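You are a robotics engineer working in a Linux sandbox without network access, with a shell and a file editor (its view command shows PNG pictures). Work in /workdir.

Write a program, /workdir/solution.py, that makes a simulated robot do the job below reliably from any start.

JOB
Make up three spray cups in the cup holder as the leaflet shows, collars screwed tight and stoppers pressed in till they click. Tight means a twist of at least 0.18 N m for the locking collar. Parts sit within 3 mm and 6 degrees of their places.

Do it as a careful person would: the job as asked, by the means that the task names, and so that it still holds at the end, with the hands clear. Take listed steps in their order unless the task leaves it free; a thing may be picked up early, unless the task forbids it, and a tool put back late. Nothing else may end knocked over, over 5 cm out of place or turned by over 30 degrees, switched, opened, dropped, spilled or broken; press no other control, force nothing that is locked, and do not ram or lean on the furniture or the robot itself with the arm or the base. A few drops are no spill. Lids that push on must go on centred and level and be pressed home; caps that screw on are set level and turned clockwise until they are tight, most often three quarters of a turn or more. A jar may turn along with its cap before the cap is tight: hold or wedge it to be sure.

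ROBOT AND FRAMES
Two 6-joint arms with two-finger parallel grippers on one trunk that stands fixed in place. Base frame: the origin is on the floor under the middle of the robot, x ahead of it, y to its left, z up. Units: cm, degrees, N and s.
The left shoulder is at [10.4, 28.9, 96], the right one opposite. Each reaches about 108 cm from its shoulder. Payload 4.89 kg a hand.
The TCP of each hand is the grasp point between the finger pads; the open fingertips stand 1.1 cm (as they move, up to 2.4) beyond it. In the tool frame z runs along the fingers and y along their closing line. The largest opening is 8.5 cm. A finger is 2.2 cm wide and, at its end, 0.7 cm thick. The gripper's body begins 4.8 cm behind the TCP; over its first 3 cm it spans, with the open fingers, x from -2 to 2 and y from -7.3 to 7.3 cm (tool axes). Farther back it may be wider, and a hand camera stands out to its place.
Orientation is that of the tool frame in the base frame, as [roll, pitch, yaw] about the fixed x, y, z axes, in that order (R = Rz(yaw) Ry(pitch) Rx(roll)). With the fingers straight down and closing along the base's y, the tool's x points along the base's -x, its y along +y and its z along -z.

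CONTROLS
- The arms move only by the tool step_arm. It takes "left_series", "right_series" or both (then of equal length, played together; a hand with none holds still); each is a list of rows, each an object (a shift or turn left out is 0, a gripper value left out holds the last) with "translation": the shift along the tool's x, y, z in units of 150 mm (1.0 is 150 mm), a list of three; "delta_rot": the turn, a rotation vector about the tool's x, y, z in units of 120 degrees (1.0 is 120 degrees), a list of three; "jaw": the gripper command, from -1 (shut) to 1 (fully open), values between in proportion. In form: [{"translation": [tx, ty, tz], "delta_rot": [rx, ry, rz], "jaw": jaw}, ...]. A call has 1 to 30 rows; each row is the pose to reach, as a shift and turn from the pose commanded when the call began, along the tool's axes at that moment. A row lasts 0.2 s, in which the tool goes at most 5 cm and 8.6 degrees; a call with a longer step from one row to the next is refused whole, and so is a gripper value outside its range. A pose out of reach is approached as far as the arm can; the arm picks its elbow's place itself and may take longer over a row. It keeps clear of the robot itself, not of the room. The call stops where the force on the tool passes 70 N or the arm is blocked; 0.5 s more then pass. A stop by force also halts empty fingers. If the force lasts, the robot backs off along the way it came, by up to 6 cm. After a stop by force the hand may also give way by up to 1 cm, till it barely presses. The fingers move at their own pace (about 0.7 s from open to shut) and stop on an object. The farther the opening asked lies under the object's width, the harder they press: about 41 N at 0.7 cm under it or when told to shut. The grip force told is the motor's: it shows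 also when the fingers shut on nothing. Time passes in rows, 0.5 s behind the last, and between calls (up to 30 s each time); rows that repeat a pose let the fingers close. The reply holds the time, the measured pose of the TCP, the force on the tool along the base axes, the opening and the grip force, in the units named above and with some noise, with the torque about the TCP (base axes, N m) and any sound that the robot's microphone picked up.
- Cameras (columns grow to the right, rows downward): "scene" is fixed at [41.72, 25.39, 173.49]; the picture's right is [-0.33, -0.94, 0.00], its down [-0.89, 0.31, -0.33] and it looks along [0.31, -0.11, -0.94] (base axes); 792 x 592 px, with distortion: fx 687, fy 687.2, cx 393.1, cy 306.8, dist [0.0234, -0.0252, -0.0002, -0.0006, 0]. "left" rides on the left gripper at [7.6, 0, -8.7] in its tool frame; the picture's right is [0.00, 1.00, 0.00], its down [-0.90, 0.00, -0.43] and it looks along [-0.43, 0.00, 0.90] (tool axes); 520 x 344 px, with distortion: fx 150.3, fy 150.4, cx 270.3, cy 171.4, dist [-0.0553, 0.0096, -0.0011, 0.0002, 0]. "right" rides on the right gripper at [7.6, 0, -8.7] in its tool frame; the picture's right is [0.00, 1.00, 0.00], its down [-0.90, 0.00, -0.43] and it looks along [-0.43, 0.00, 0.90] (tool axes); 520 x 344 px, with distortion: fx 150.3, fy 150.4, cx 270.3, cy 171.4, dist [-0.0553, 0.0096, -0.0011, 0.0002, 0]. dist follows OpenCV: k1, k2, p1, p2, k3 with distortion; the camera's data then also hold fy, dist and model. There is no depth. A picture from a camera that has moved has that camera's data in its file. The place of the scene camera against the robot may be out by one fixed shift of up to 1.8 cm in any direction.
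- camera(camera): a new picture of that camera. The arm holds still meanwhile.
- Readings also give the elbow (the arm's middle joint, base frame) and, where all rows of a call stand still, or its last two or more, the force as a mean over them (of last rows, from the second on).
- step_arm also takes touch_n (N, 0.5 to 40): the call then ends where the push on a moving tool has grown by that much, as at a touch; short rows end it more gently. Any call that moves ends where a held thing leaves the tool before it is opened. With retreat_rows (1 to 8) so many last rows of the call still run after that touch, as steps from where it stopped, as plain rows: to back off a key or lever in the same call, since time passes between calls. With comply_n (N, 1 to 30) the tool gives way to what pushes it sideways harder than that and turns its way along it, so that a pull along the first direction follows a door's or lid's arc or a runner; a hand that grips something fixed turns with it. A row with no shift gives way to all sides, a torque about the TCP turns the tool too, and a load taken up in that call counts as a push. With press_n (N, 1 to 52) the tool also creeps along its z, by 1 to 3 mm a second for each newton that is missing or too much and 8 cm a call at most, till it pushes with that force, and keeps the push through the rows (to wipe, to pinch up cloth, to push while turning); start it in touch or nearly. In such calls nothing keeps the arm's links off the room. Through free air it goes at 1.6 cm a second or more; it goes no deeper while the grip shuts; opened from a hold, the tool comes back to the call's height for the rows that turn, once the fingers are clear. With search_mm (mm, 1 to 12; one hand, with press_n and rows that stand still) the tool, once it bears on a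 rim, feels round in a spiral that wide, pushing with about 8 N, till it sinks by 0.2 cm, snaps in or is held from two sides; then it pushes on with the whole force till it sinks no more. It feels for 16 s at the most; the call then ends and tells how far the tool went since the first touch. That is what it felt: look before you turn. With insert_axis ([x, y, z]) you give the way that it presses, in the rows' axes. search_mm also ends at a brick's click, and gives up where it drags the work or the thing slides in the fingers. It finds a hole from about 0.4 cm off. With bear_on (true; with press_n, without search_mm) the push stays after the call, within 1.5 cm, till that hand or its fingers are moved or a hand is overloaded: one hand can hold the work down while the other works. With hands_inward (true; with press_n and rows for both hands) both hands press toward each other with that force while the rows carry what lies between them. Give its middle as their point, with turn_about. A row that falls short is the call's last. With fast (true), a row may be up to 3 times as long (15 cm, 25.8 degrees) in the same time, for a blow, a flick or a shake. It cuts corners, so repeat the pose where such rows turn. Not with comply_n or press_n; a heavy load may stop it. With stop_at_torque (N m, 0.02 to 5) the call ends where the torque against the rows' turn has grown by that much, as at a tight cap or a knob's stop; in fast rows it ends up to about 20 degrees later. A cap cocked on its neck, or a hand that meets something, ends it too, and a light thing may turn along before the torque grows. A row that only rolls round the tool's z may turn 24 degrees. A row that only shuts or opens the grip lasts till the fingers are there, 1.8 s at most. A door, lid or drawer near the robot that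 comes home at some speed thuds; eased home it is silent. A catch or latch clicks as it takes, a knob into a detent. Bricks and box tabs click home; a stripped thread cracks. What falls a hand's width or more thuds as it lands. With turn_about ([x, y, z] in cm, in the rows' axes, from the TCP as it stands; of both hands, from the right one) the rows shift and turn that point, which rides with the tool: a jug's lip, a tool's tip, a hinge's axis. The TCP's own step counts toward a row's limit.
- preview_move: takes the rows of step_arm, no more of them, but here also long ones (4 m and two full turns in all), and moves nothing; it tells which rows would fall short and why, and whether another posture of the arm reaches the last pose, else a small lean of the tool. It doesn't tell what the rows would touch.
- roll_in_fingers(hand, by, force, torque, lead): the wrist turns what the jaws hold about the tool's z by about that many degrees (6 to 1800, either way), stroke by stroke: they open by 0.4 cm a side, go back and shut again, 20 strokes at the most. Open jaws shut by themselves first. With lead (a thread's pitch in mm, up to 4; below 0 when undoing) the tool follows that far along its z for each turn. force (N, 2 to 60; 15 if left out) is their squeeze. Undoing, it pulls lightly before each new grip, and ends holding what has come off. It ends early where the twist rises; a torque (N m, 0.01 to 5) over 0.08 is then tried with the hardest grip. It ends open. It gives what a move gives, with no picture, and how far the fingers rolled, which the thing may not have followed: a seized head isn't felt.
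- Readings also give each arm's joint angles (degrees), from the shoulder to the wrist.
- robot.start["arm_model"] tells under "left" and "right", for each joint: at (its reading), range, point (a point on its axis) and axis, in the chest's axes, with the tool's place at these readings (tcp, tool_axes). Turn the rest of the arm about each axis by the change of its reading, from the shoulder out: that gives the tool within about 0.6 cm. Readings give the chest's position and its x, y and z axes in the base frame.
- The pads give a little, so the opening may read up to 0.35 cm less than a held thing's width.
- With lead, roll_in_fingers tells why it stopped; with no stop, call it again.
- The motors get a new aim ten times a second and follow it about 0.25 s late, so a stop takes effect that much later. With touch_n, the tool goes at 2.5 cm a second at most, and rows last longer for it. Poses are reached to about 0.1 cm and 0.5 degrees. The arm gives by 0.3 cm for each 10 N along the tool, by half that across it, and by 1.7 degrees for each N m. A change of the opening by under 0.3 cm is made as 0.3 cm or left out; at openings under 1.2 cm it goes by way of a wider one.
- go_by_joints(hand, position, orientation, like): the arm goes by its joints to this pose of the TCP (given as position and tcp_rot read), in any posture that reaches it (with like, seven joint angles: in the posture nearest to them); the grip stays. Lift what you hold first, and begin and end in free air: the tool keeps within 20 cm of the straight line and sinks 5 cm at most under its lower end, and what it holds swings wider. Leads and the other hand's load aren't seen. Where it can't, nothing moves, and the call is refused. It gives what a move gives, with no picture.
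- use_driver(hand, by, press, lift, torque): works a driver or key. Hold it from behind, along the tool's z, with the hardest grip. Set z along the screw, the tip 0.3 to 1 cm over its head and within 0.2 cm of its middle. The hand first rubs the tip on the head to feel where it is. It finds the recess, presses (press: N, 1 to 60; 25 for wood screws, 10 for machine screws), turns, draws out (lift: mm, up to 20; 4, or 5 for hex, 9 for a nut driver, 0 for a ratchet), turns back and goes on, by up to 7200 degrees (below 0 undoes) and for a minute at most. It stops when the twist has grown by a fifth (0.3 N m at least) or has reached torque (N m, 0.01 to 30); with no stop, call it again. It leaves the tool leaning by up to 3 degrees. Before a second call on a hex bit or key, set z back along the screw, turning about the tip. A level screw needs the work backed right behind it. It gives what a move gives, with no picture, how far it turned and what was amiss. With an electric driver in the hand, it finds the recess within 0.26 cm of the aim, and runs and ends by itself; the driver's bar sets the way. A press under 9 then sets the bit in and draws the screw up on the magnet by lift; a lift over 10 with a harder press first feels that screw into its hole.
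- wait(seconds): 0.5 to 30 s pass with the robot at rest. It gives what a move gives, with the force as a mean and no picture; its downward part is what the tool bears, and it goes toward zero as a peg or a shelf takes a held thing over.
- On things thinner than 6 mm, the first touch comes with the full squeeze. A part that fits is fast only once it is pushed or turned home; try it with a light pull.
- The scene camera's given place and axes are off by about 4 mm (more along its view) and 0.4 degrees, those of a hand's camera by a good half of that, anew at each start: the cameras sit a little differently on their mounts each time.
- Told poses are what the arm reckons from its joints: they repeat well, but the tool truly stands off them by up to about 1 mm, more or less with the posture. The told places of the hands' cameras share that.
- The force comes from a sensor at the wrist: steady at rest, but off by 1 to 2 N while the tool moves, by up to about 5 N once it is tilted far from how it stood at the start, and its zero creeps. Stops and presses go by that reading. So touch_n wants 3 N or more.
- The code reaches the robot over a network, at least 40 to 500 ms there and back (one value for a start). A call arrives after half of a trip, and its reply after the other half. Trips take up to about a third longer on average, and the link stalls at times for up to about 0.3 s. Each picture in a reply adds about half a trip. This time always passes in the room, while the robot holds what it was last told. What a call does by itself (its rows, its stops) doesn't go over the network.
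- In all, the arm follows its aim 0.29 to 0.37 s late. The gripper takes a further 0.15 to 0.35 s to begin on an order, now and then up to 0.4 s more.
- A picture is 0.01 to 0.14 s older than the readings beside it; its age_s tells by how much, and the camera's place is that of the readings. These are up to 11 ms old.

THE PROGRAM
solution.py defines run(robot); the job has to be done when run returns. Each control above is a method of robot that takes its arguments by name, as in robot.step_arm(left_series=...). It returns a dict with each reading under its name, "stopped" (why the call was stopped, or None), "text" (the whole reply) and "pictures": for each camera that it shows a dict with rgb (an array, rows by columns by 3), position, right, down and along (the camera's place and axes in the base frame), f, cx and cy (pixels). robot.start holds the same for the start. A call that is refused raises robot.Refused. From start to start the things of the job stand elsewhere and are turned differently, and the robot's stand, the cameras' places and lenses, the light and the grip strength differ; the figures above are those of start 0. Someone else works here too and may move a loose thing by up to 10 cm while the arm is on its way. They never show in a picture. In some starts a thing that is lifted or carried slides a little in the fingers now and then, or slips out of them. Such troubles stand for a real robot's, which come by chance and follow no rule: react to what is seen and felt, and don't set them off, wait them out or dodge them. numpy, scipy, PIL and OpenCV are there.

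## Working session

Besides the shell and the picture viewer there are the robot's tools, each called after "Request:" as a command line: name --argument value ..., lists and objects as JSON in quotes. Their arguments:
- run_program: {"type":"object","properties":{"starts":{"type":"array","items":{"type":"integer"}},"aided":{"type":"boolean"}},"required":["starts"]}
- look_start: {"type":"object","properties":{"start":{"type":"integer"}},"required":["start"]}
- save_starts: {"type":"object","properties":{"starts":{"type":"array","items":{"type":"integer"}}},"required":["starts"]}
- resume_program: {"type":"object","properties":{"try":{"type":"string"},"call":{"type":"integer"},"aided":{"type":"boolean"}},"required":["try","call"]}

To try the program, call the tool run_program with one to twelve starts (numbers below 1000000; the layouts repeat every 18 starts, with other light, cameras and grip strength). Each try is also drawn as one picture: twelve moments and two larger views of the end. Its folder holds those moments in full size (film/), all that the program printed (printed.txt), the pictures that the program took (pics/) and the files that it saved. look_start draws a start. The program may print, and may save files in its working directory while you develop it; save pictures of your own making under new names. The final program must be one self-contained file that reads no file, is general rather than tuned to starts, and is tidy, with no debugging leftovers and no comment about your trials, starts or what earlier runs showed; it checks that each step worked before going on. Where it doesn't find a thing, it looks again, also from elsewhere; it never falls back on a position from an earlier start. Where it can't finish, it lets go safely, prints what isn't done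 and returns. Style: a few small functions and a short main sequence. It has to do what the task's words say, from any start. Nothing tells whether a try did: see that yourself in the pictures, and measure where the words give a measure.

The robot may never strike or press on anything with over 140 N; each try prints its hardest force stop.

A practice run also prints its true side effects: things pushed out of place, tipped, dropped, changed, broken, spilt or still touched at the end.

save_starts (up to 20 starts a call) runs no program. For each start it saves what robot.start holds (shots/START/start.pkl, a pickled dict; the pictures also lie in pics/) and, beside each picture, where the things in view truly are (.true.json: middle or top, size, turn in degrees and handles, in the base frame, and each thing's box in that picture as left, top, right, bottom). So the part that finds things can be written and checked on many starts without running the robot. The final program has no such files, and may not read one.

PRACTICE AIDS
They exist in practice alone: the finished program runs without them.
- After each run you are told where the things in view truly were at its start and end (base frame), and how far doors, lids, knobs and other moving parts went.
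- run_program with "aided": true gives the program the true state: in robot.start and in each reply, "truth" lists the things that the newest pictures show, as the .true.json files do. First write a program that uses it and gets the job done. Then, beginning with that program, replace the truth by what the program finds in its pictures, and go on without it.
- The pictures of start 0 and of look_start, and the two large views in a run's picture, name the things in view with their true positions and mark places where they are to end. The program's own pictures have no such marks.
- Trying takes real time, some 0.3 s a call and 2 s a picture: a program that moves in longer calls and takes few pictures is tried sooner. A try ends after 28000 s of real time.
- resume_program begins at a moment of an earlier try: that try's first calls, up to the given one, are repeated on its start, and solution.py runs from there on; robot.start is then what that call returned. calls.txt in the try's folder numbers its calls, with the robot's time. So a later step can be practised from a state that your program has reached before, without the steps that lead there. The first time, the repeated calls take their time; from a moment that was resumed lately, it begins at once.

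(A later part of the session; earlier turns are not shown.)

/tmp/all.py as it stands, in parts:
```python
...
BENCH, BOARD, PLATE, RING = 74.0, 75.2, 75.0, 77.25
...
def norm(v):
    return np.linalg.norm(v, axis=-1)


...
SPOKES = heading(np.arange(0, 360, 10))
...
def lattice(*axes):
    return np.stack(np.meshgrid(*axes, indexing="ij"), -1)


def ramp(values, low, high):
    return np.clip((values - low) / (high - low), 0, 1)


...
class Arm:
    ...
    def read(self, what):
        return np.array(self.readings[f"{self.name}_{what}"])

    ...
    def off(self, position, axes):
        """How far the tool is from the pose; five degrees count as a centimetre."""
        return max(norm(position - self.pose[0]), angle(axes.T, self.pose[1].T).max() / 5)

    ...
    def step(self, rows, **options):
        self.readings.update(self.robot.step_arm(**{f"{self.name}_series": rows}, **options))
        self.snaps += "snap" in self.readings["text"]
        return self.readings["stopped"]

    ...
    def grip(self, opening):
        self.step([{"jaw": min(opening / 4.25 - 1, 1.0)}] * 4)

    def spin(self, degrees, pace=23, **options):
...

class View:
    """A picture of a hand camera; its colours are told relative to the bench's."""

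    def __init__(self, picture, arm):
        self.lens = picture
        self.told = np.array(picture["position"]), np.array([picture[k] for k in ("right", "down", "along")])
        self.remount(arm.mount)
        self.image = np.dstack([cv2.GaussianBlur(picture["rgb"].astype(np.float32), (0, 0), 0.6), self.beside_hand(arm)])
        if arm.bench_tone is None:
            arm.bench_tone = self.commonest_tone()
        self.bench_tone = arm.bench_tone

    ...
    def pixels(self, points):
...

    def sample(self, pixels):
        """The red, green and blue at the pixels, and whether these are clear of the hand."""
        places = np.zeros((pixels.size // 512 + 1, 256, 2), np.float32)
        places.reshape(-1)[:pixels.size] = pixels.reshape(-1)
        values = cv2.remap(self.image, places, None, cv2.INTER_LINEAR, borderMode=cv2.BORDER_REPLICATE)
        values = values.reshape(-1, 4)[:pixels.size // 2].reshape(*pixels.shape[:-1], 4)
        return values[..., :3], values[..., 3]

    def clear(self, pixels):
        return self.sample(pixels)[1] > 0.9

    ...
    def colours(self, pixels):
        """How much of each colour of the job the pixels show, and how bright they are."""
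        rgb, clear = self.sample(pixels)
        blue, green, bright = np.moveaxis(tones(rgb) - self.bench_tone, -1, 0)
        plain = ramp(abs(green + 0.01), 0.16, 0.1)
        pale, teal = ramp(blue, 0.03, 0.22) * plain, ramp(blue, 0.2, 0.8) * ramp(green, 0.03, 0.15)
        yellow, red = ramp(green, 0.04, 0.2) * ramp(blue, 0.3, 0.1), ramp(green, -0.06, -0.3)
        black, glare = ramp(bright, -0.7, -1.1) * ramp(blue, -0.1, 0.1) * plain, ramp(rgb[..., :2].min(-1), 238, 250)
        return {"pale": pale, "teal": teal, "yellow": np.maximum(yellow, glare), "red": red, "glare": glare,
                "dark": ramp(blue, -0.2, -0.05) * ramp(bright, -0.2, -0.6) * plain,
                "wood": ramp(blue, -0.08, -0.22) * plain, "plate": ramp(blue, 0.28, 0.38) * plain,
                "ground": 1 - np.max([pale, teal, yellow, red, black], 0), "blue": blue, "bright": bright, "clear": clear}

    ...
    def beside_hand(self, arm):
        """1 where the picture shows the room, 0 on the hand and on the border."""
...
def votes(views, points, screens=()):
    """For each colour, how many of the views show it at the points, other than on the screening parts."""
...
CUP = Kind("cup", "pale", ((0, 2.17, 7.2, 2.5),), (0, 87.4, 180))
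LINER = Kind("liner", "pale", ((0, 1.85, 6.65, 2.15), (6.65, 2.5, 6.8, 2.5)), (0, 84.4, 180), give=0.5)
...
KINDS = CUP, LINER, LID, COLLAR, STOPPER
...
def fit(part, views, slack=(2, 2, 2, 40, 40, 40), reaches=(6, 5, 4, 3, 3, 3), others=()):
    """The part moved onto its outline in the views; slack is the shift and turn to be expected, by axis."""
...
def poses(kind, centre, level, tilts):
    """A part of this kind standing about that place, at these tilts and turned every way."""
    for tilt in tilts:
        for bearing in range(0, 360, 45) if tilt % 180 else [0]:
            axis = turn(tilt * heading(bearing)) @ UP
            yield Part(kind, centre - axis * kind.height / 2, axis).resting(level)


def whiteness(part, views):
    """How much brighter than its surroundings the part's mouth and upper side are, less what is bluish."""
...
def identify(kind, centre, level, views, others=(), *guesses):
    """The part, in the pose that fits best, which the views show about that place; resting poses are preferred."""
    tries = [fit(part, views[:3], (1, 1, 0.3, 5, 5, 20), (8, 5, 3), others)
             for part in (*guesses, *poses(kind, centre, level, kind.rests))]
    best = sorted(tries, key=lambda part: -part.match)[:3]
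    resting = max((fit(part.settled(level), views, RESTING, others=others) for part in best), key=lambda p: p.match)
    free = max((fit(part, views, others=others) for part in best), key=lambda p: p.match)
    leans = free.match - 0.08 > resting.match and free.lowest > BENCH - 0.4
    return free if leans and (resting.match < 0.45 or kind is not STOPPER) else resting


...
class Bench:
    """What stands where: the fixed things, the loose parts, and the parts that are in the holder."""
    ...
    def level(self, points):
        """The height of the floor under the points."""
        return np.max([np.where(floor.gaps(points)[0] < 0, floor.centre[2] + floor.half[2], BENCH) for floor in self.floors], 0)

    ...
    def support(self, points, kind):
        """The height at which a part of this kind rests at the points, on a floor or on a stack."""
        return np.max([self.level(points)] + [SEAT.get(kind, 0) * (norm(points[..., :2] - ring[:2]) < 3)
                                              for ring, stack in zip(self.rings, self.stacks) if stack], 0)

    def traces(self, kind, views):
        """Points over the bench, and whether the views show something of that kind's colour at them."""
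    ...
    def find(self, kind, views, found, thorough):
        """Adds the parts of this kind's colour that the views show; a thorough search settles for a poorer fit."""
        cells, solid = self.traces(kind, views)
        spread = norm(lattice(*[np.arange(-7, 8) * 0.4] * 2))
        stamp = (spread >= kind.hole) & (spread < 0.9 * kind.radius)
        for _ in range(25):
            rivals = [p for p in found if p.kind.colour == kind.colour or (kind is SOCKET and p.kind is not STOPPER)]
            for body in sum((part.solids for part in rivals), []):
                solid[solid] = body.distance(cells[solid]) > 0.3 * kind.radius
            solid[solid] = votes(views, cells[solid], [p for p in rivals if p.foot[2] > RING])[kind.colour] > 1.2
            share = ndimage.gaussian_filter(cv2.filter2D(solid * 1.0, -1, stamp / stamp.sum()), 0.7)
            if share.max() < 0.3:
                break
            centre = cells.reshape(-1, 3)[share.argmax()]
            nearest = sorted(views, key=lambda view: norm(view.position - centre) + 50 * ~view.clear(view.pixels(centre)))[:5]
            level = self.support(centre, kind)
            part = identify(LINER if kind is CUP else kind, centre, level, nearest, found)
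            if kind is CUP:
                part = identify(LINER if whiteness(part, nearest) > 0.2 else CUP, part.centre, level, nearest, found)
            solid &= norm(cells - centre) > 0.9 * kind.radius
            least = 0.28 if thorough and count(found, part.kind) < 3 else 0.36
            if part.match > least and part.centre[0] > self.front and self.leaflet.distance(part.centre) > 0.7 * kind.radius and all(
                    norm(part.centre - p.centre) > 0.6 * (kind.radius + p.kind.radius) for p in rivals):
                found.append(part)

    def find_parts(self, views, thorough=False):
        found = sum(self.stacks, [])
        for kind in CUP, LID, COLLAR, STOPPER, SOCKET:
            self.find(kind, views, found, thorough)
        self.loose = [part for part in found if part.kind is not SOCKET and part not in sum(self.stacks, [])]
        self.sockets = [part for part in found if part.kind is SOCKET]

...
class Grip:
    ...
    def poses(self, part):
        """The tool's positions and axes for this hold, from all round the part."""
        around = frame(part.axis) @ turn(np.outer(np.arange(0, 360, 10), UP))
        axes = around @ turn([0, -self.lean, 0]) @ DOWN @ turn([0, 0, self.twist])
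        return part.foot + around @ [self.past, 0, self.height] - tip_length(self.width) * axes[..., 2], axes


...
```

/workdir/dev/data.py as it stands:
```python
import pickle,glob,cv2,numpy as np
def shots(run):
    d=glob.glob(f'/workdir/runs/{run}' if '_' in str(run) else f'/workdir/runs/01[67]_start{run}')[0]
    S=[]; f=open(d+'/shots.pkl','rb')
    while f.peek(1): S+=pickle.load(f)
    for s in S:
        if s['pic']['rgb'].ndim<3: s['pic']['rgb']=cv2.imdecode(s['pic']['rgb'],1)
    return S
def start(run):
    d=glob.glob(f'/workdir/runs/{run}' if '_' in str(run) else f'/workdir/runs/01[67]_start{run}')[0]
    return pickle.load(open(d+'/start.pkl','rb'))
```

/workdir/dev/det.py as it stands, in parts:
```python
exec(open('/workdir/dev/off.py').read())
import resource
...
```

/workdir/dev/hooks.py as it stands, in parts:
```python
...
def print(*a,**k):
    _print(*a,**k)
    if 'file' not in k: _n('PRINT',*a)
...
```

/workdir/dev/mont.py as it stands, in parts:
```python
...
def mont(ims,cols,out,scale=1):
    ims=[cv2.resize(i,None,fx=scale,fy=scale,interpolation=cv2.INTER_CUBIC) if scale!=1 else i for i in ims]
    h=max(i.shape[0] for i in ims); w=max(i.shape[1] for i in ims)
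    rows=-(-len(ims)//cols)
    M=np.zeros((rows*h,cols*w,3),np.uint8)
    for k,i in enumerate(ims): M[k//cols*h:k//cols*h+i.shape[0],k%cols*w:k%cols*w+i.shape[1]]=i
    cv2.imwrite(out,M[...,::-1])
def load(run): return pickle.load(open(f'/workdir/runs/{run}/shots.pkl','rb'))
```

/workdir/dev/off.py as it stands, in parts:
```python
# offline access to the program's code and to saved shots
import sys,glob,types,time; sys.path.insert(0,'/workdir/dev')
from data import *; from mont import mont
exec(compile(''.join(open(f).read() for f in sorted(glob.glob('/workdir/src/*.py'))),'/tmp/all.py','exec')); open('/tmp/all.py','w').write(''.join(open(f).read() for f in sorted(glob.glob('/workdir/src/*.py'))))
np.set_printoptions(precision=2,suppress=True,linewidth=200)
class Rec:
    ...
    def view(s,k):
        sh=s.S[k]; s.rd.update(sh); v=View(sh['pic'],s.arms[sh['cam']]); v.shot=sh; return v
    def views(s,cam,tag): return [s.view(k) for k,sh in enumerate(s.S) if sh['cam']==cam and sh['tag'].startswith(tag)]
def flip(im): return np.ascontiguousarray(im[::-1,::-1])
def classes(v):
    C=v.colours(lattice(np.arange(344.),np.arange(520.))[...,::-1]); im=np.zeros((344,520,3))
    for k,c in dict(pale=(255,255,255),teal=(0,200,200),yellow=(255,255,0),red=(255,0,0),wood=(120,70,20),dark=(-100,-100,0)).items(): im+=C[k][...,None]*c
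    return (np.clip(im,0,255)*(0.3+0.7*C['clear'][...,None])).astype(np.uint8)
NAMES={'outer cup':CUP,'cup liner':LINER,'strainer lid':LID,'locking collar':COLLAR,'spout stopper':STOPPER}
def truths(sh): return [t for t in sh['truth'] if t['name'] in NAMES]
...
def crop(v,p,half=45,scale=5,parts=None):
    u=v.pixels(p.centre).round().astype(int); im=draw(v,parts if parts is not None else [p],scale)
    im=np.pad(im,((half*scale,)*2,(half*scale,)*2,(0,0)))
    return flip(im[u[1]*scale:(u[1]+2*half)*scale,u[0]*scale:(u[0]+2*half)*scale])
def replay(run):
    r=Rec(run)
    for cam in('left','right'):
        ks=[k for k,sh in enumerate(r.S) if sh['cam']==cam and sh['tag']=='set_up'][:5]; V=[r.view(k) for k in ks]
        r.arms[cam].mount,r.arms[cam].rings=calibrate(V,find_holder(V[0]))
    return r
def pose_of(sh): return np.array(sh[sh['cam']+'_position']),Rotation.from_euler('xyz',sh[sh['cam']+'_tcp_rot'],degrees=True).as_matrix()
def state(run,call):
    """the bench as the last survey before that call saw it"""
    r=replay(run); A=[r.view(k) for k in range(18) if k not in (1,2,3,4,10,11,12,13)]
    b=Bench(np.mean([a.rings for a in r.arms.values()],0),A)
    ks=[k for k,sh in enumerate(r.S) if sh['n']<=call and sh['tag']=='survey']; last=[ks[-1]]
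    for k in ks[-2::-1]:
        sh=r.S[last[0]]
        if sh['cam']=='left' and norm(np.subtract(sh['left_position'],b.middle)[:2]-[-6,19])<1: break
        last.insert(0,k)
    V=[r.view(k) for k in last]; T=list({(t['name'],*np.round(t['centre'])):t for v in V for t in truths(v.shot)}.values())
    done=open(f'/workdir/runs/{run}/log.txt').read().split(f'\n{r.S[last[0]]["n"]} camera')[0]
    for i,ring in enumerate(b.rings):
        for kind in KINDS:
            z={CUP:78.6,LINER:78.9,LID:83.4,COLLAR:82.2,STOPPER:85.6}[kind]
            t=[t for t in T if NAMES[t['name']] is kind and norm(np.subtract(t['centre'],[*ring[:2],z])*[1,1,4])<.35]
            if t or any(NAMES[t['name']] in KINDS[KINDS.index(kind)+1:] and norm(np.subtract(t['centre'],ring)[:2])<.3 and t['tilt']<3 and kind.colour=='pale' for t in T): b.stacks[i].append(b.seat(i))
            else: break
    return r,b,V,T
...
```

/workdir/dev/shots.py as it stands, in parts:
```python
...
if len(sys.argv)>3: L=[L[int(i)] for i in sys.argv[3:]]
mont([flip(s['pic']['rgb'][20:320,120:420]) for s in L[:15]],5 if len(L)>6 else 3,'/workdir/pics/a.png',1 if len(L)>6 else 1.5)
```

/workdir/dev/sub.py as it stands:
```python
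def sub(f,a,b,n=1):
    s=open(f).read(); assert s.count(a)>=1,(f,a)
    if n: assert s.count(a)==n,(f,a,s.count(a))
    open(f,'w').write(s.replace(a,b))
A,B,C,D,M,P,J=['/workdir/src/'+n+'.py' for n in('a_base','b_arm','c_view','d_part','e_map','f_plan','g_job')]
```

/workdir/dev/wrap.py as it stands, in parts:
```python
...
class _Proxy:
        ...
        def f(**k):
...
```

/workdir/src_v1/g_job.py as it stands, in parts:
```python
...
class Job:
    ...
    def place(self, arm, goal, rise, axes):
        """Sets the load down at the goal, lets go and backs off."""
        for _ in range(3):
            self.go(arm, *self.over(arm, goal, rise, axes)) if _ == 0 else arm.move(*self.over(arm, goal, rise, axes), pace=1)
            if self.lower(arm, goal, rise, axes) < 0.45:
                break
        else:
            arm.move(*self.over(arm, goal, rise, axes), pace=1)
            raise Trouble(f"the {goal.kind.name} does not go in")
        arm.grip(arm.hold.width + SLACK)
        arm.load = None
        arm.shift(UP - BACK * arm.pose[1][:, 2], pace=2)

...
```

```bash
cd /workdir && python - <<'E'
exec(open('dev/sub.py').read())
sub(C,'''        self.image = np.dstack([cv2.GaussianBlur(picture["rgb"].astype(np.float32), (0, 0), 0.6), self.beside_hand(arm)])
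''','''        rgb = cv2.GaussianBlur(picture["rgb"].astype(np.float32), (0, 0), 0.6)
        self.image = np.dstack([rgb, self.beside_hand(arm)])
        self.streaks = cv2.morphologyEx(rgb[..., 1], cv2.MORPH_TOPHAT, np.ones((21, 21)))
''')
sub(C,'''    def sample(self, pixels):
        """The red, green and blue at the pixels, and whether these are clear of the hand."""
        places = np.zeros((pixels.size // 512 + 1, 256, 2), np.float32)
        places.reshape(-1)[:pixels.size] = pixels.reshape(-1)
        values = cv2.remap(self.image, places, None, cv2.INTER_LINEAR, borderMode=cv2.BORDER_REPLICATE)
        values = values.reshape(-1, 4)[:pixels.size // 2].reshape(*pixels.shape[:-1], 4)
        return values[..., :3], values[..., 3]
''','''    def sample(self, pixels):
        """The red, green and blue at the pixels, and whether these are clear of the hand."""
        values = pick_out(self.image, pixels)
        return values[..., :3], values[..., 3]
''')
sub(C,'''class View:
''','''def pick_out(image, pixels):
    """The image's values at the pixels, which need not be whole."""
    places = np.zeros((pixels.size // 512 + 1, 256, 2), np.float32)
    places.reshape(-1)[:pixels.size] = pixels.reshape(-1)
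    values = cv2.remap(image, places, None, cv2.INTER_LINEAR, borderMode=cv2.BORDER_REPLICATE)
    return values.reshape(places.size // 2, -1)[:pixels.size // 2].reshape(pixels.shape[:-1] + image.shape[2:])


class View:
''')
sub(C,'''        black, glare = ramp(bright, -0.7, -1.1) * ramp(blue, -0.1, 0.1) * plain, ramp(rgb[..., :2].min(-1), 238, 250)
''','''        black = ramp(bright, -0.7, -1.1) * ramp(blue, -0.1, 0.1) * plain
        washed = np.maximum(ramp(rgb[..., :2].min(-1), 238, 250), ramp(green, 0.02, 0.07) * ramp(blue, 0.3, 0.2))
        glare = washed * ramp(pick_out(self.streaks, pixels), 20, 45)
''')
sub(B,'''        self.step([{"jaw": min(opening / 4.25 - 1, 1.0)}] * 4)
''','''        for _ in range(3):
            if not self.step([{"jaw": min(opening / 4.25 - 1, 1.0)}] * 4):
                break
''')
E
cat > /tmp/a.py <<'E'
exec(open('/workdir/dev/off.py').read())
r=replay('022_start121'); ims=[]
for k in (14,15,16):
    v=r.view(k); ims+=[flip(v.lens['rgb']),flip(classes(v))]
k=[k for k,sh in enumerate(r.S) if sh['n'] in (372,373)]
for k in k[-1:]:
    v=r.view(k); ims+=[flip(v.lens['rgb']),flip(classes(v))]
mont(ims,2,'pics/a.png')
E
python /tmp/a.py; python dev/det.py 022_start121 018_start18 022_start122 018_start22 022_start116 021_start101
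```

```text
022_start121 front -23.0 wall 60.0 leaf 13.1 [-21.6  20.4] boards [[25.0, 21.4], [16.8, 23.6]] t 0.2 14.5 sock 1 MB 304
    low liner [75.6 18.2 77.3] 55 0.41 | cup liner [75.6, 18.3, 77.3] 59
018_start18 front -23.0 wall 60.0 leaf 12.8 [-24.4  17.6] boards [[24.8, 21.6], [23.8, 16.8]] t 0.2 10.9 sock 2 MB 342
022_start122 front -23.0 wall 60.0 leaf 12.6 [-21.6  20.2] boards [[24.7, 21.4], [16.8, 23.8]] t 0.2 10.8 sock 3 MB 342
018_start22 front -22.5 wall 60.0 leaf 12.3 [-15.2  27. ] boards [[21.3, 25.0], [24.6, 16.4]] t 0.2 14.8 sock 2 MB 342
    MISSED outer cup [64.7, 27.0, 78.8] 0
022_start116 front -22.5 wall 60.0 leaf 12.0 [-20.2  21.8] boards [[21.4, 25.2], [24.4, 17.2]] t 0.2 13.9 sock 1 MB 342
021_start101 front -22.5 wall 60.0 leaf 12.7 [-25.6  16.6] boards [[25.4, 21.4], [17.0, 24.0]] t 0.2 14.0 sock 4 MB 346
```

View /workdir/pics/a.png

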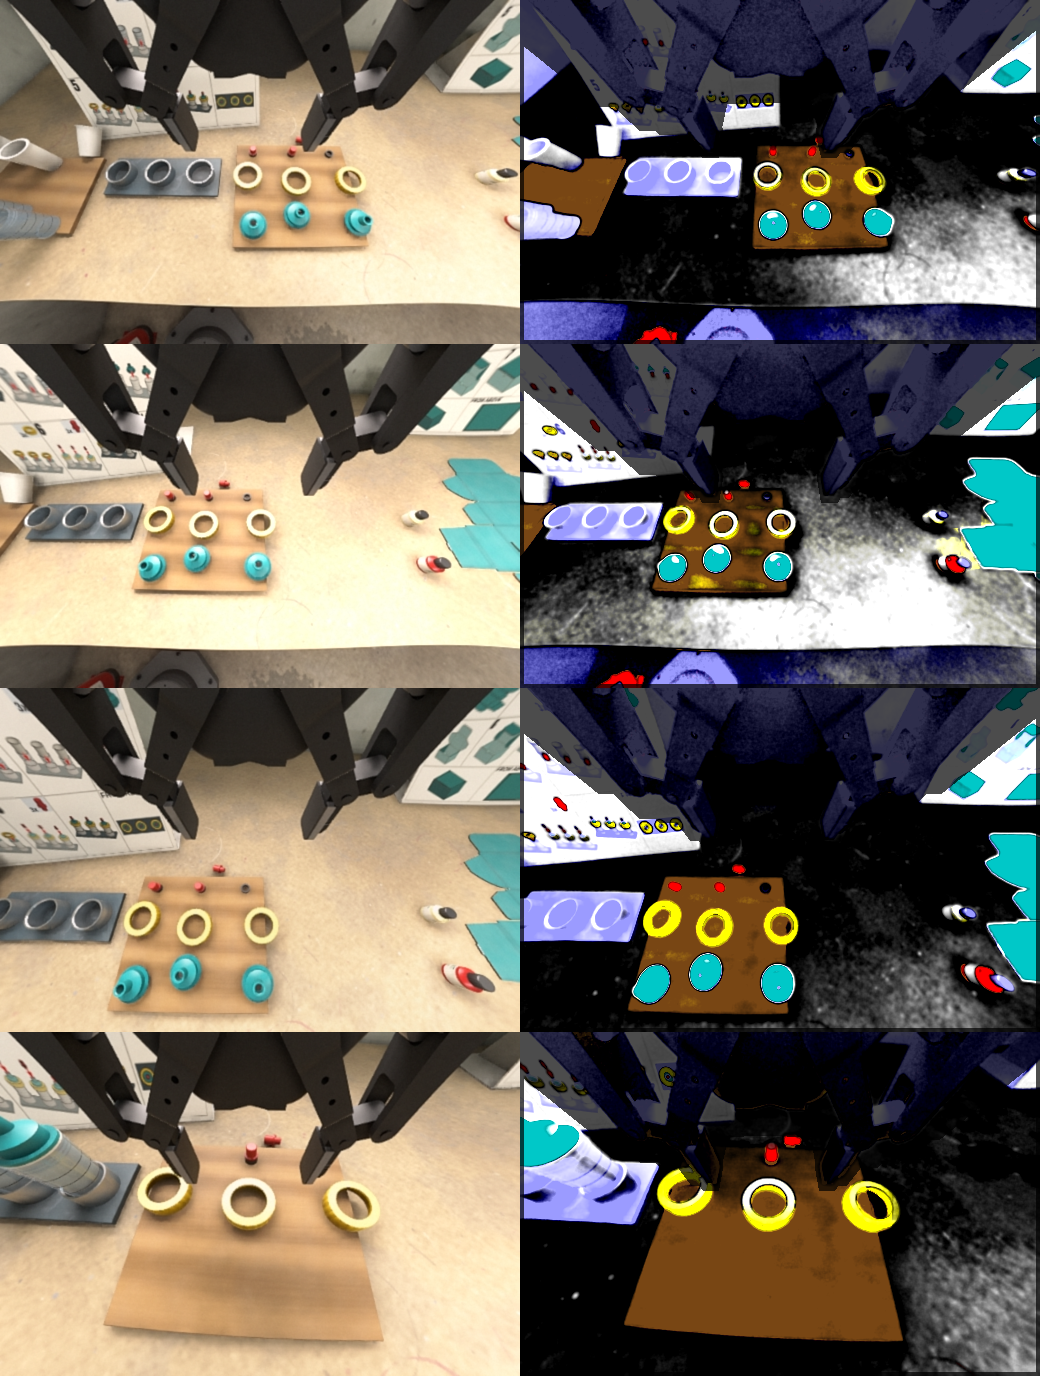

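```bash
cd /workdir && cat dev/acc.py; cat > /tmp/a.py <<'E'
exec(open('/workdir/dev/off.py').read())
ims=[]
for run,c in ('018_start22',[64.7,27,78.8]),('021_start103',[75.6,18.3,77.3]):
    r=replay(run); A=[r.view(k) for k in range(18) if k not in (1,2,3,4,10,11,12,13)]
    b=Bench(r.arms['left'].rings,A); c=np.array(c)
    near=sorted(A, key=lambda view: norm(view.position - c) + 50 * ~view.clear(view.pixels(c)))[:5]
    for kind in CUP,LINER:
        p=identify(kind,c,b.support(c,kind),near,[]); print(run,kind.name,p.centre,p.tilt,p.match,whiteness(p,near))
    print([[t['centre'] for t in truths(v.shot) if norm(c-t['centre'])<6] for v in A])
    ims+=[crop(v,p,40,3) for v in near]
mont(ims,5,'pics/a.png')
E
python /tmp/a.py
```

```text
exec(open('/workdir/dev/off.py').read())
E={}
for n in range(18,33):
    r=calibrated(n)
    for cam in('left','right'):
        sv=r.views(cam,'survey'); cl=r.views(cam,'close'); ro=(r.arms[cam].rings-r.rings).mean(0)
        for t in truths(sv[0].shot):
            k=NAMES[t['name']]
            if (k.colour=='pale')!=(cam=='left') or t['tilt']>1: continue
            p=Part(k,np.array(t['centre'])-UP*k.height/2+[.3,-.3,.3],UP)
            t0=time.time(); q=fit(p,sv); dt=time.time()-t0
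            E.setdefault(k.name+' survey',[]).append([*(q.centre-t['centre']),q.tilt,q.bias,q.match,dt])
            c=[v for v in cl if v.shot['tag']=='close '+str(t['centre'])]
            if c:
                q=fit(p,c); E.setdefault(k.name+' close free',[]).append([*(q.centre-t['centre']),q.tilt,q.bias,q.match,dt])
                q=fit(replace(p,foot=p.foot-.3*UP),c,slack=(2,2,.01,.1,.1,.1)); E.setdefault(k.name+' close',[]).append([*(q.centre-t['centre']),q.tilt,q.bias,q.match,dt])
for k,e in sorted(E.items()):
    e=np.array(e); print(f'{k:20}',len(e),'mean',e.mean(0),'sd',e.std(0)[:6],'max',abs(e).max(0)[:4],'min',e[:,5].min().round(2))
018_start22 cup [64.74 27.06 78.84] 0.2762910857836147 0.578502598708599 -0.2235101
018_start22 liner [64.72 27.05 78.75] 0.2593883718052301 0.5732816193070519 -0.29588664
[[[64.7, 27.0, 78.8]], [[64.7, 27.0, 78.8]], [[64.7, 27.0, 78.8]], [[64.7, 27.0, 78.8]], [[64.7, 27.0, 78.8]], [[64.7, 27.0, 78.8]], [[64.7, 27.0, 78.8]], [[64.7, 27.0, 78.8]], [[64.7, 27.0, 78.8]], [[64.7, 27.0, 78.8]]]
021_start103 cup [76.02 18.21 76.41] 87.5588072325827 0.2656886674825796 0.6541752
021_start103 liner [75.83 18.22 76.26] 84.58208719932439 0.29258244346721524 0.64411306
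[[[75.6, 18.3, 77.3]], [[75.6, 18.3, 77.3]], [[75.6, 18.3, 77.3]], [[75.6, 18.3, 77.3]], [[75.6, 18.3, 77.3]], [[75.6, 18.3, 77.3]], [[75.6, 18.3, 77.3]], [[75.6, 18.3, 77.3]], [[75.6, 18.3, 77.3]], [[75.6, 18.3, 77.3]]]
```

View /workdir/pics/a.png

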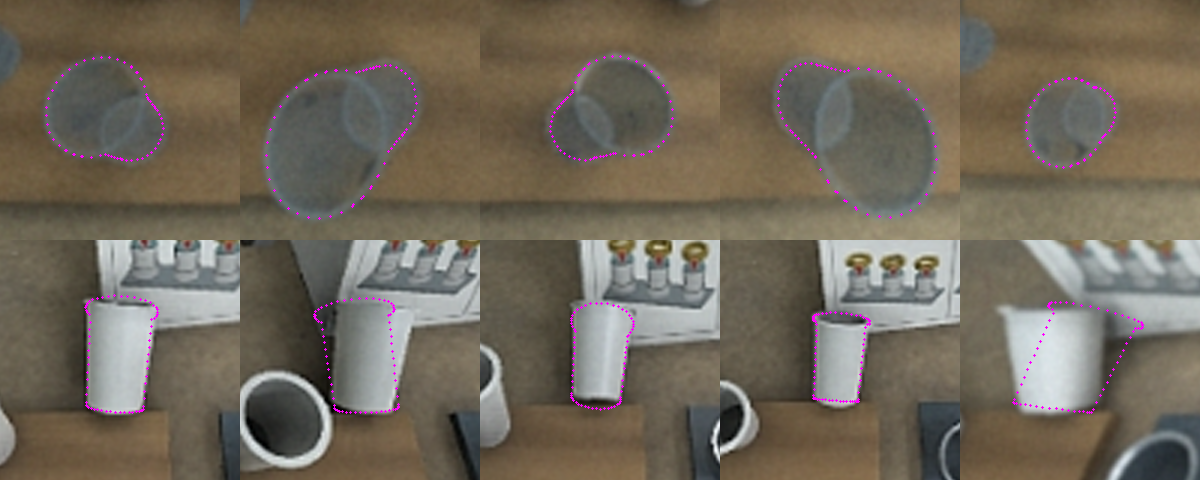

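```bash
cd /workdir && for r in 022_start121 021_start103 020_start67 019_start49; do echo $r; grep '^#' runs/$r/log.txt | grep -A4 -E 'PLAN liner \[ ?7[56]\.[0-9]+ +1[78]\.' | cut -c1-200; done; cat > /tmp/a.py <<'E'
exec(open('/workdir/dev/off.py').read())
import os,pickle
def first(run):
    d='/workdir/runs/'+run; f=open(d+'/shots.pkl','rb'); S=[]
    while f.peek(1) and len(S)<18: S+=pickle.load(f)
    for s in S: s['pic']['rgb']=cv2.imdecode(s['pic']['rgb'],1)
    return S
shots=first
rows=[]
for d in sorted(glob.glob('runs/02[012]_start*'))+sorted(glob.glob('runs/01[89]_start*')):
    run=d.split('/')[1]
    r=replay(run)
    if 'truth' not in r.S[0]: continue
    A=[r.view(k) for k in range(18) if k not in (1,2,3,4,10,11,12,13)]
    b=Bench(r.arms['left'].rings,A)
    for t in truths(A[1].shot):
        if t['name']=='outer cup':
            pts=t['centre']+np.r_[1.0*SPOKES,1.8*SPOKES]; pts[:,2]=b.level(pts)+2.5; s=votes(A,pts)
            rows.append((run,t['centre'],t['tilt'],b.level(np.array(t['centre'])),np.mean(s['pale']>np.maximum(4*s['ground'],1.2)),np.median(s['pale']),np.median(s['ground']),np.median(s['wood'])))
for x in sorted(rows,key=lambda x:x[5]/(x[6]+.01))[:14]: print(x[:4],np.array(x[4:]))
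E
python /tmp/a.py
```

```text
022_start121
# t572 c281 PLAN liner [75.68 18.23 77.12] 58 left lean 55 h 6.1 tw 0 cost 5.5 | tilt 9 roll -12 -> [67.94  7.69 78.9 ] tilt 55 roll 10 
# t580 c287 approach True 0.56 err [ 0.06 -0.05 -0.02] tilt 57/59
# t588 c291 picked -0.02 6.3
# t594 c296 load err [-0.03 -0.03  0.23] tilt 0/3
# t604 c298 lowered short -0.27 F [3. 1. 4.] 
021_start103
# t548 c322 PLAN liner [75.6  18.23 77.39] 57 left lean 55 h 6.1 tw 0 cost 5.5 | tilt 9 roll -12 -> [67.95  7.66 78.9 ] tilt 55 roll 10 
# t555 c327 approach True 0.52 err [ 0.09 -0.1  -0.01] tilt 57/59
# t563 c331 picked -0.06 8.8
# t569 c336 load err [-0.01 -0.05  0.17] tilt 0/3
# t579 c338 lowered short -0.2 F [-3.   1.8  3.1] 
020_start67
# t355 c179 PLAN liner [75.62 18.2  77.32] 57 left lean 55 h 6.1 tw 0 cost 5.0 | tilt 2 roll -2 -> [67.97  7.76 78.9 ] tilt 55 roll 10 
# t364 c184 approach True 0.53 err [ 0.11 -0.11 -0.19] tilt 57/59
# t375 c188 picked -0.03 8.4
# t382 c193 load err [ 0.14 -0.14  0.1 ] tilt 0/3
# t393 c195 lowered short -0.25 F [ 1.8 -1.7  5.1] 
019_start49
# t286 c193 PLAN liner [75.71 18.27 77.17] 56 left lean 55 tw 0 cost 5.3 | tilt 1 roll -3 -> [68.   -1.02 78.9 ] tilt 55 roll -21 
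# t288 c195 sight left 1 1 [-0.04  0.04] 0.22 err [-0.01  0.05  0.  ] tilt 0/0
# t292 c198 approach True 0.55 err [ 0.08 -0.04 -0.05] tilt 57/59
# t300 c203 load 4.47 9.6 err [ 0.15 -0.01  0.05] tilt 57/59 m0.16 | fit err [ 0.05 -0.02 -1.04] tilt 54/59 m0.81 SLID
# t305 c207 load 4.45 9.4 err [ 0.82  0.05 -0.59] tilt 0/3 m0.03 | fit err [ 0.88  0.05 -0.61] tilt 0/3 m0.03 
('021_start104', [67.4, 37.1, 78.8], 0, np.float64(75.2)) [0.94 5.47 0.53 0.  ]
('022_start117', [59.7, 40.1, 78.8], 0, np.float64(75.2)) [0.79 4.72 0.28 0.  ]
('020_start66', [70.8, 23.9, 78.8], 0, np.float64(75.2)) [0.82 6.64 0.36 0.  ]
('020_start61', [64.8, 27.3, 78.8], 0, np.float64(75.2)) [1.   5.82 0.3  0.  ]
('021_start104', [66.9, 28.2, 78.8], 0, np.float64(75.2)) [0.92 5.72 0.28 0.  ]
('021_start107', [73.3, 41.9, 78.8], 0, np.float64(75.2)) [0.99 5.73 0.27 0.  ]
('020_start58', [64.7, 27.0, 78.8], 0, np.float64(75.2)) [0.82 5.92 0.27 0.  ]
('021_start107', [81.7, 31.3, 78.8], 0, np.float64(75.2)) [0.88 6.75 0.31 0.  ]
('022_start118', [71.2, 22.2, 78.8], 0, np.float64(75.2)) [0.89 6.76 0.24 0.  ]
('020_start61', [69.6, 35.7, 78.8], 0, np.float64(75.2)) [1.  5.8 0.2 0. ]
('020_start58', [69.5, 37.7, 78.8], 0, np.float64(75.2)) [1.   5.82 0.18 0.  ]
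('021_start106', [68.6, 32.6, 78.8], 0, np.float64(75.2)) [0.9  6.   0.18 0.  ]
('022_start116', [64.7, 40.1, 78.8], 0, np.float64(75.2)) [0.94 4.95 0.13 0.  ]
('022_start120', [70.8, 23.9, 78.8], 0, np.float64(75.2)) [0.89 6.82 0.18 0.  ]
```

```bash
cd /workdir && cat > /tmp/a.py <<'E'
exec(open('/workdir/dev/off.py').read())
ims=[]
for run in '018_start22','022_start121','022_start116','022_start113':
    r=replay(run); A=[r.view(k) for k in range(18) if k not in (1,2,3,4,10,11,12,13)]
    b=Bench(r.arms['left'].rings,A)
    cells,solid=b.traces(CUP,A); ims.append(cv2.resize(flip(np.dstack([solid*255]*3).astype(np.uint8)),None,fx=2,fy=2,interpolation=0))
    ims.append(flip(classes(A[7])))
    _i=identify; L=[]
    def identify(k,c,*a):
        p=_i(k,c,*a); L.append((k.name,c[:2].round().tolist(),round(p.match,2))); return p
    b.find_parts(A); identify=_i; print(run,len(L),[x for x in L if x[0] in('liner',)][:40])
H=max(i.shape[0] for i in ims); W=max(i.shape[1] for i in ims)
mont([np.pad(i,((0,H-i.shape[0]),(0,W-i.shape[1]),(0,0)),constant_values=80) for i in ims],2,'pics/a.png')
E
python /tmp/a.py
```

```text
018_start22 67 [('liner', [51.0, -55.0], np.float64(0.03)), ('liner', [53.0, -41.0], np.float64(0.09)), ('liner', [59.0, -56.0], np.float64(0.01)), ('liner', [55.0, -49.0], np.float64(0.1)), ('liner', [61.0, -50.0], np.float64(0.09)), ('liner', [64.0, -57.0], np.float64(0.01)), ('liner', [70.0, -57.0], np.float64(0.01)), ('liner', [51.0, -36.0], np.float64(0.08)), ('liner', [75.0, -57.0], np.float64(0.02)), ('liner', [65.0, -52.0], np.float64(0.02)), ('liner', [51.0, -46.0], np.float64(0.03)), ('liner', [63.0, 7.0], np.float64(0.5)), ('liner', [84.0, 36.0], np.float64(0.56)), ('liner', [83.0, 36.0], np.float64(0.56)), ('liner', [55.0, -53.0], np.float64(0.03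)), ('liner', [69.0, 39.0], np.float64(0.63)), ('liner', [51.0, -51.0], np.float64(0.05)), ('liner', [69.0, -53.0], np.float64(0.02)), ('liner', [55.0, -38.0], np.float64(0.12)), ('liner', [55.0, -45.0], np.float64(0.15)), ('liner', [54.0, -57.0], np.float64(0.03)), ('liner', [64.0, -48.0], np.float64(0.1)), ('liner', [77.0, 27.0], np.float64(0.85)), ('liner', [77.0, 28.0], np.float64(0.85)), ('liner', [75.0, 17.0], np.float64(0.71)), ('liner', [75.0, 17.0], np.float64(0.71)), ('liner', [62.0, -54.0], np.float64(0.01)), ('liner', [59.0, -47.0], np.float64(0.09)), ('liner', [58.0, -47.0], np.float64(0.1))]
022_start121 60 [('liner', [49.0, -57.0], np.float64(0.18)), ('liner', [49.0, -52.0], np.float64(0.16)), ('liner', [48.0, -52.0], np.float64(0.16)), ('liner', [49.0, -45.0], np.float64(0.15)), ('liner', [48.0, -44.0], np.float64(0.15)), ('liner', [49.0, -38.0], np.float64(0.19)), ('liner', [60.0, 46.0], np.float64(0.61)), ('liner', [75.0, 19.0], np.float64(0.41)), ('liner', [76.0, 18.0], np.float64(0.41)), ('liner', [73.0, 35.0], np.float64(0.82)), ('liner', [72.0, 34.0], np.float64(0.83)), ('liner', [46.0, -55.0], np.float64(0.16)), ('liner', [56.0, 20.0], np.float64(0.51)), ('liner', [48.0, -48.0], np.float64(0.17)), ('liner', [48.0, -49.0], np.float64(0.16)), ('liner', [48.0, -34.0], np.float64(0.19)), ('liner', [48.0, -34.0], np.float64(0.19)), ('liner', [48.0, -41.0], np.float64(0.17)), ('liner', [48.0, -40.0], np.float64(0.2)), ('liner', [59.0, 27.0], np.float64(0.52)), ('liner', [71.0, 27.0], np.float64(0.77)), ('liner', [71.0, 27.0], np.float64(0.77)), ('liner', [51.0, -55.0], np.float64(0.09)), ('liner', [50.0, -54.0], np.float64(0.12)), ('liner', [80.0, 7.0], np.float64(0.23)), ('liner', [82.0, -16.0], np.float64(0.25)), ('liner', [79.0, 14.0], np.float64(0.17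)), ('liner', [81.0, -4.0], np.float64(0.24)), ('liner', [82.0, -11.0], np.float64(0.23)), ('liner', [80.0, 2.0], np.float64(0.28)), ('liner', [52.0, -51.0], np.float64(0.05)), ('liner', [50.0, -50.0], np.float64(0.09)), ('liner', [90.0, 57.0], np.float64(0.25)), ('liner', [91.0, 60.0], np.float64(0.25)), ('liner', [46.0, -38.0], np.float64(0.2)), ('liner', [46.0, -45.0], np.float64(0.13)), ('liner', [48.0, -45.0], np.float64(0.15))]
022_start116 67 [('liner', [51.0, -38.0], np.float64(0.06)), ('liner', [51.0, -52.0], np.float64(0.05)), ('liner', [51.0, -46.0], np.float64(0.06)), ('liner', [57.0, -52.0], np.float64(0.01)), ('liner', [56.0, -46.0], np.float64(0.1)), ('liner', [53.0, -42.0], np.float64(0.09)), ('liner', [61.0, -52.0], np.float64(0.02)), ('liner', [84.0, 31.0], np.float64(0.66)), ('liner', [82.0, 31.0], np.float64(0.66)), ('liner', [83.0, 41.0], np.float64(0.66)), ('liner', [81.0, 41.0], np.float64(0.66)), ('liner', [64.0, 16.0], np.float64(0.55)), ('liner', [54.0, -49.0], np.float64(0.07)), ('liner', [51.0, -34.0], np.float64(0.1)), ('liner', [65.0, 32.0], np.float64(0.56)), ('liner', [59.0, -44.0], np.float64(0.1)), ('liner', [65.0, 40.0], np.float64(0.63)), ('liner', [73.0, 24.0], np.float64(0.74)), ('liner', [73.0, 24.0], np.float64(0.74)), ('liner', [59.0, -49.0], np.float64(0.01)), ('liner', [54.0, -38.0], np.float64(0.12)), ('liner', [95.0, 62.0], np.float64(0.23)), ('liner', [95.0, 65.0], np.float64(0.24)), ('liner', [56.0, -42.0], np.float64(0.11)), ('liner', [62.0, -48.0], np.float64(0.03)), ('liner', [85.0, -6.0], np.float64(0.26)), ('liner', [83.0, 13.0], np.float64(0.23)), ('liner', [86.0, -11.0], np.float64(0.31)), ('liner', [85.0, -1.0], np.float64(0.24)), ('liner', [87.0, -1.0], np.float64(0.23))]
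022_start113 32 [('liner', [75.0, 26.0], np.float64(0.74)), ('liner', [74.0, 26.0], np.float64(0.74)), ('liner', [55.0, 17.0], np.float64(0.61)), ('liner', [66.0, 35.0], np.float64(0.9)), ('liner', [65.0, 35.0], np.float64(0.9)), ('liner', [55.0, 27.0], np.float64(0.62)), ('liner', [55.0, 35.0], np.float64(0.67)), ('liner', [61.0, 16.0], np.float64(0.68)), ('liner', [61.0, 16.0], np.float64(0.68)), ('liner', [85.0, 57.0], np.float64(0.2)), ('liner', [87.0, 60.0], np.float64(0.19)), ('liner', [74.0, -21.0], np.float64(0.24)), ('liner', [75.0, -23.0], np.float64(0.25)), ('liner', [75.0, 4.0], np.float64(0.17)), ('liner', [74.0, -9.0], np.float64(0.2)), ('liner', [76.0, -9.0], np.float64(0.2))]
```

View /workdir/pics/a.png

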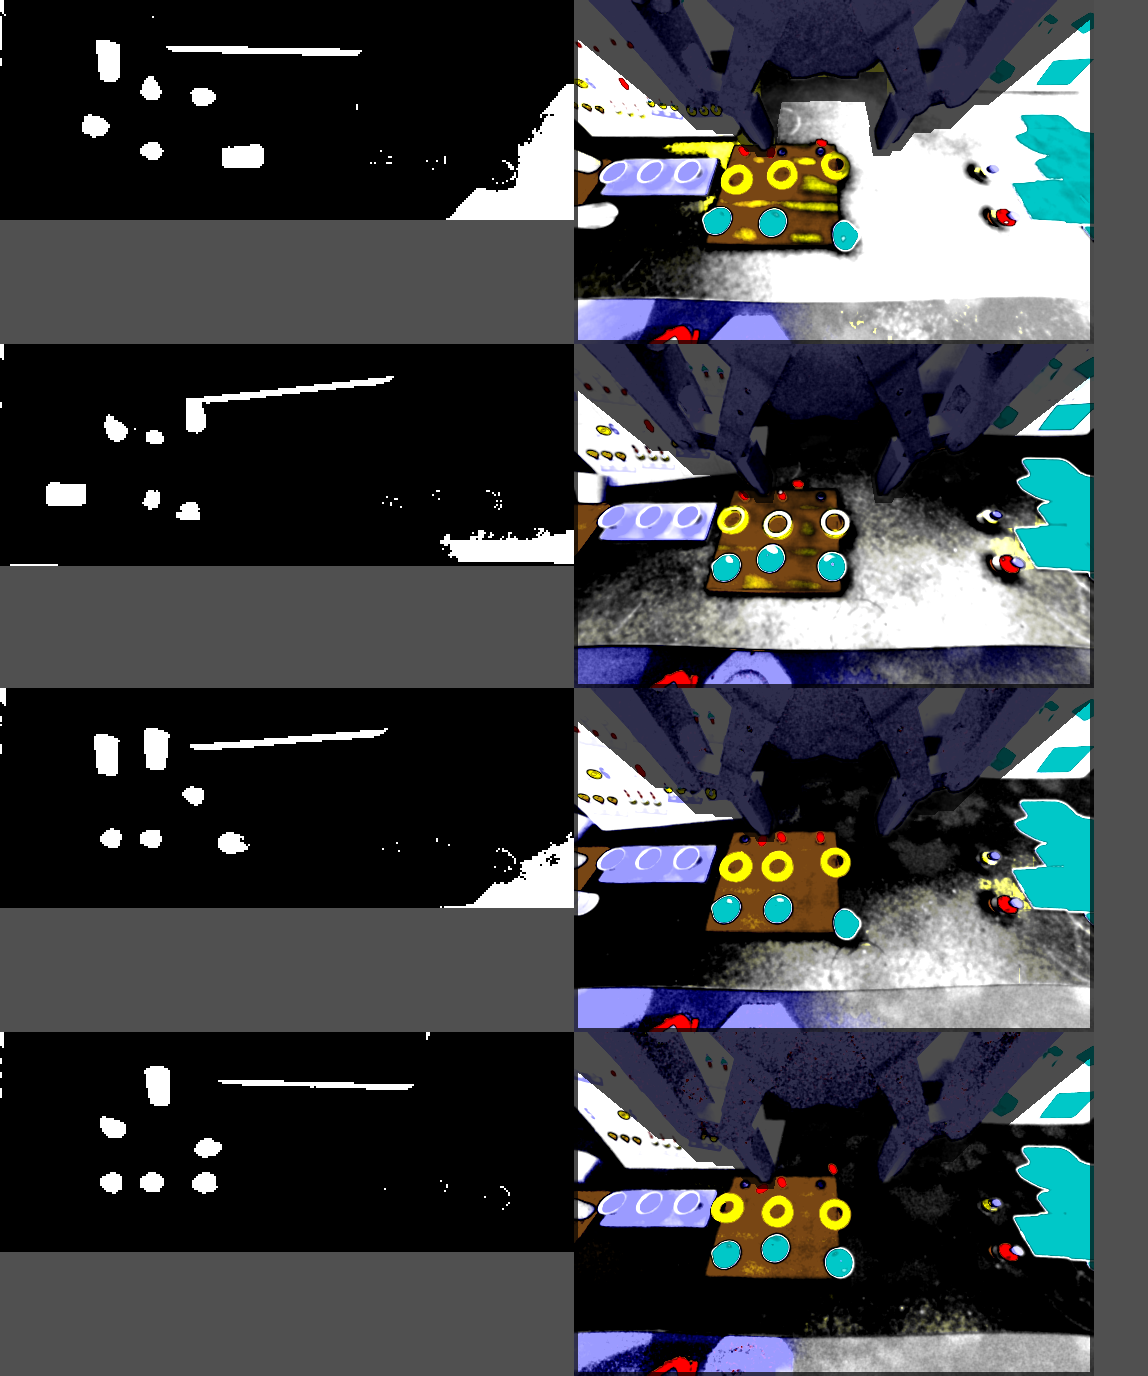

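```bash
cd /workdir && python - <<'E'
exec(open('dev/sub.py').read())
sub('dev/off.py',"import sys,glob,types,time;","import sys,glob,types,time,os; SRC=os.environ.get('SRC','src');")
sub('dev/off.py',"glob.glob('/workdir/src/*.py')","glob.glob(f'/workdir/{SRC}/*.py')",0)
sub(C,'ramp(green, 0.02, 0.07) * ramp(blue, 0.3, 0.2)','ramp(green, 0.03, 0.08) * ramp(blue, 0.3, 0.2)')
sub(C,'ramp(pick_out(self.streaks, pixels), 20, 45)','ramp(pick_out(self.streaks, pixels), 28, 48)')
sub(M,'''        spread = norm(lattice(*[np.arange(-7, 8) * 0.4] * 2))
        stamp = (spread >= kind.hole) & (spread < 0.9 * kind.radius)
''','''        spread = norm(lattice(*[np.arange(-17, 18) * 0.4] * 2))
        inner, outer = (spread >= kind.hole) & (spread < 0.9 * kind.radius), abs(spread - 6) < 0.8
        stamp = inner / inner.sum() - outer / outer.sum()
''')
sub(M,'cv2.filter2D(solid * 1.0, -1, stamp / stamp.sum())','cv2.filter2D(solid * 1.0, -1, stamp)')
sub(D,'''    tries = [fit(part, views[:3], (1, 1, 0.3, 5, 5, 20), (8, 5, 3), others)
             for part in (*guesses, *poses(kind, centre, level, kind.rests))]
    best =''','''    tries = [fit(part, views[:3], (1, 1, 0.3, 5, 5, 20), (8, 5, 3), others)
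             for part in (*guesses, *poses(kind, centre, level, kind.rests))]
    if 0.2 < max(part.match for part in tries) < 0.4:
        tries += [fit(part, views[:3], (1, 1, 0.5, 15, 15, 20), (8, 5, 3), others) for part in poses(kind, centre, level, (25, 55))]
    best =''')
E
cat > dev/acc2.py <<'E'
exec(open('/workdir/dev/off.py').read())
kind={k.name:k for k in KINDS}[sys.argv[1]]; E=[]
for d in sorted(glob.glob('runs/02[0-9]_start*')):
    run=d.split('/')[1]; r=replay(run)
    if 'truth' not in r.S[0]: continue
    A=[r.view(k) for k in range(18) if k not in (1,2,3,4,10,11,12,13)]
    for k,sh in enumerate(r.S):
        if sh['tag']!='approach' or (k+1<len(r.S) and r.S[k+1]['tag']=='approach'): continue
        p,ax=pose_of(sh); T=[t for t in truths(sh) if NAMES[t['name']] is kind and norm(p+6*ax[:,2]-t['centre'])<3.5]
        if not T: continue
        t=T[0]; c=np.array(t['centre']); V=[r.view(j) for j in (k-1,k) if r.S[j]['tag']=='approach']
        if any(norm(c-u['centre'])<.1 for u in truths(A[-1].shot)+truths(A[1].shot)):
            V+=sorted(A, key=lambda view: norm(view.position - c) + 50 * ~view.clear(view.pixels(c)))
        else: continue
        level=BOARD if c[2]>BOARD+min(kind.height/2,kind.radius)-.3 else BENCH
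        q=identify(kind,c+[.2,.2,0],level,V[:4]); E.append([*(q.centre-c),q.tilt-t['tilt'],q.match])
        if norm(q.centre-c)>.25 or abs(q.tilt-t['tilt'])>5 or q.match<.5: print(run,sh['n'],np.array(E[-1]))
E=np.array(E); print(SRC,len(E),'mean',E.mean(0),'sd',E.std(0),'median abs',np.median(abs(E),0))
E
(SRC=src_v3 python dev/acc2.py collar > /tmp/c1 2>&1 & python dev/acc2.py collar > /tmp/c2 2>&1; wait); cat /tmp/c1 /tmp/c2
```

```text
022_start121 373 [  0.1   -0.    -0.01 179.97   0.4 ]
022_start121 434 [  0.12   0.02   0.03 179.95   0.45]
022_start121 441 [ 0.05  0.12 -0.15  0.1   0.41]
022_start121 525 [  0.11  -0.01  -0.02 179.95   0.35]
022_start121 640 [ 0.11  0.03 -0.22  0.04  0.4 ]
src_v3 89 mean [-0.02 -0.   -0.04  6.18  0.82] sd [ 0.07  0.07  0.04 32.46  0.12] median abs [0.06 0.06 0.04 0.12 0.85]
022_start121 373 [ 0.12  0.06 -0.22  0.16  0.46]
022_start121 525 [ 0.14  0.04 -0.18  0.19  0.5 ]
022_start121 640 [ 0.15  0.05 -0.21  0.19  0.47]
src 89 mean [-0.01 -0.   -0.01  0.17  0.82] sd [0.08 0.07 0.06 0.08 0.09] median abs [0.06 0.06 0.03 0.15 0.84]
```

```bash
cd /workdir && R=$(ls -d runs/02[012]_start* runs/018_start* | xargs -n1 basename); (timeout 570 python dev/det.py $(echo "$R" | awk 'NR%2==0') > /tmp/c1 2>&1 &  timeout 570 python dev/det.py $(echo "$R" | awk 'NR%2==1') > /tmp/c2 2>&1; wait); cat /tmp/c1 /tmp/c2 | grep -B1 '^ ' | cut -c1-160; cat /tmp/c1 /tmp/c2 | grep -c front;  cat /tmp/c1 /tmp/c2 | grep -o ' t [0-9.]* [0-9.]*' | awk '{print $3}' | sort -n | tail -3
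```

```text
021_start107 front -23.0 wall 60.0 leaf 13.1 [-18.6  23.4] boards [[25.0, 21.6], [16.6, 23.6]] t 0.2 13.3 sock 3 MB 428
    low cup [72.7 23.2 78.8] 0 0.39 | outer cup [72.5, 23.4, 78.8] 0
--
020_start58 front -22.5 wall 60.0 leaf 12.3 [-14.8  27. ] boards [[25.0, 21.6], [24.2, 16.7]] t 0.2 12.9 sock 4 MB 313
    BAD stopper [ 80.9 -38.9  75.6] 99 0.45 | spout stopper [80.8, -38.6, 76.1] 99
--
020_start66 front -22.5 wall 59.5 leaf 13.0 [-21.8  20.2] boards [[25.6, 21.8], [23.8, 16.6]] t 0.2 11.8 sock 6 MB 355
    low cup [70.8 23.9 78.8] 0 0.43 | outer cup [70.8, 23.9, 78.8] 0
--
022_start121 front -23.0 wall 60.0 leaf 13.1 [-21.6  20.4] boards [[25.0, 21.4], [16.8, 23.6]] t 0.3 17.5 sock 1 MB 459
    low liner [75.6 18.2 77.3] 56 0.41 | cup liner [75.6, 18.3, 77.3] 59
40
17.5
17.5
17.9
```

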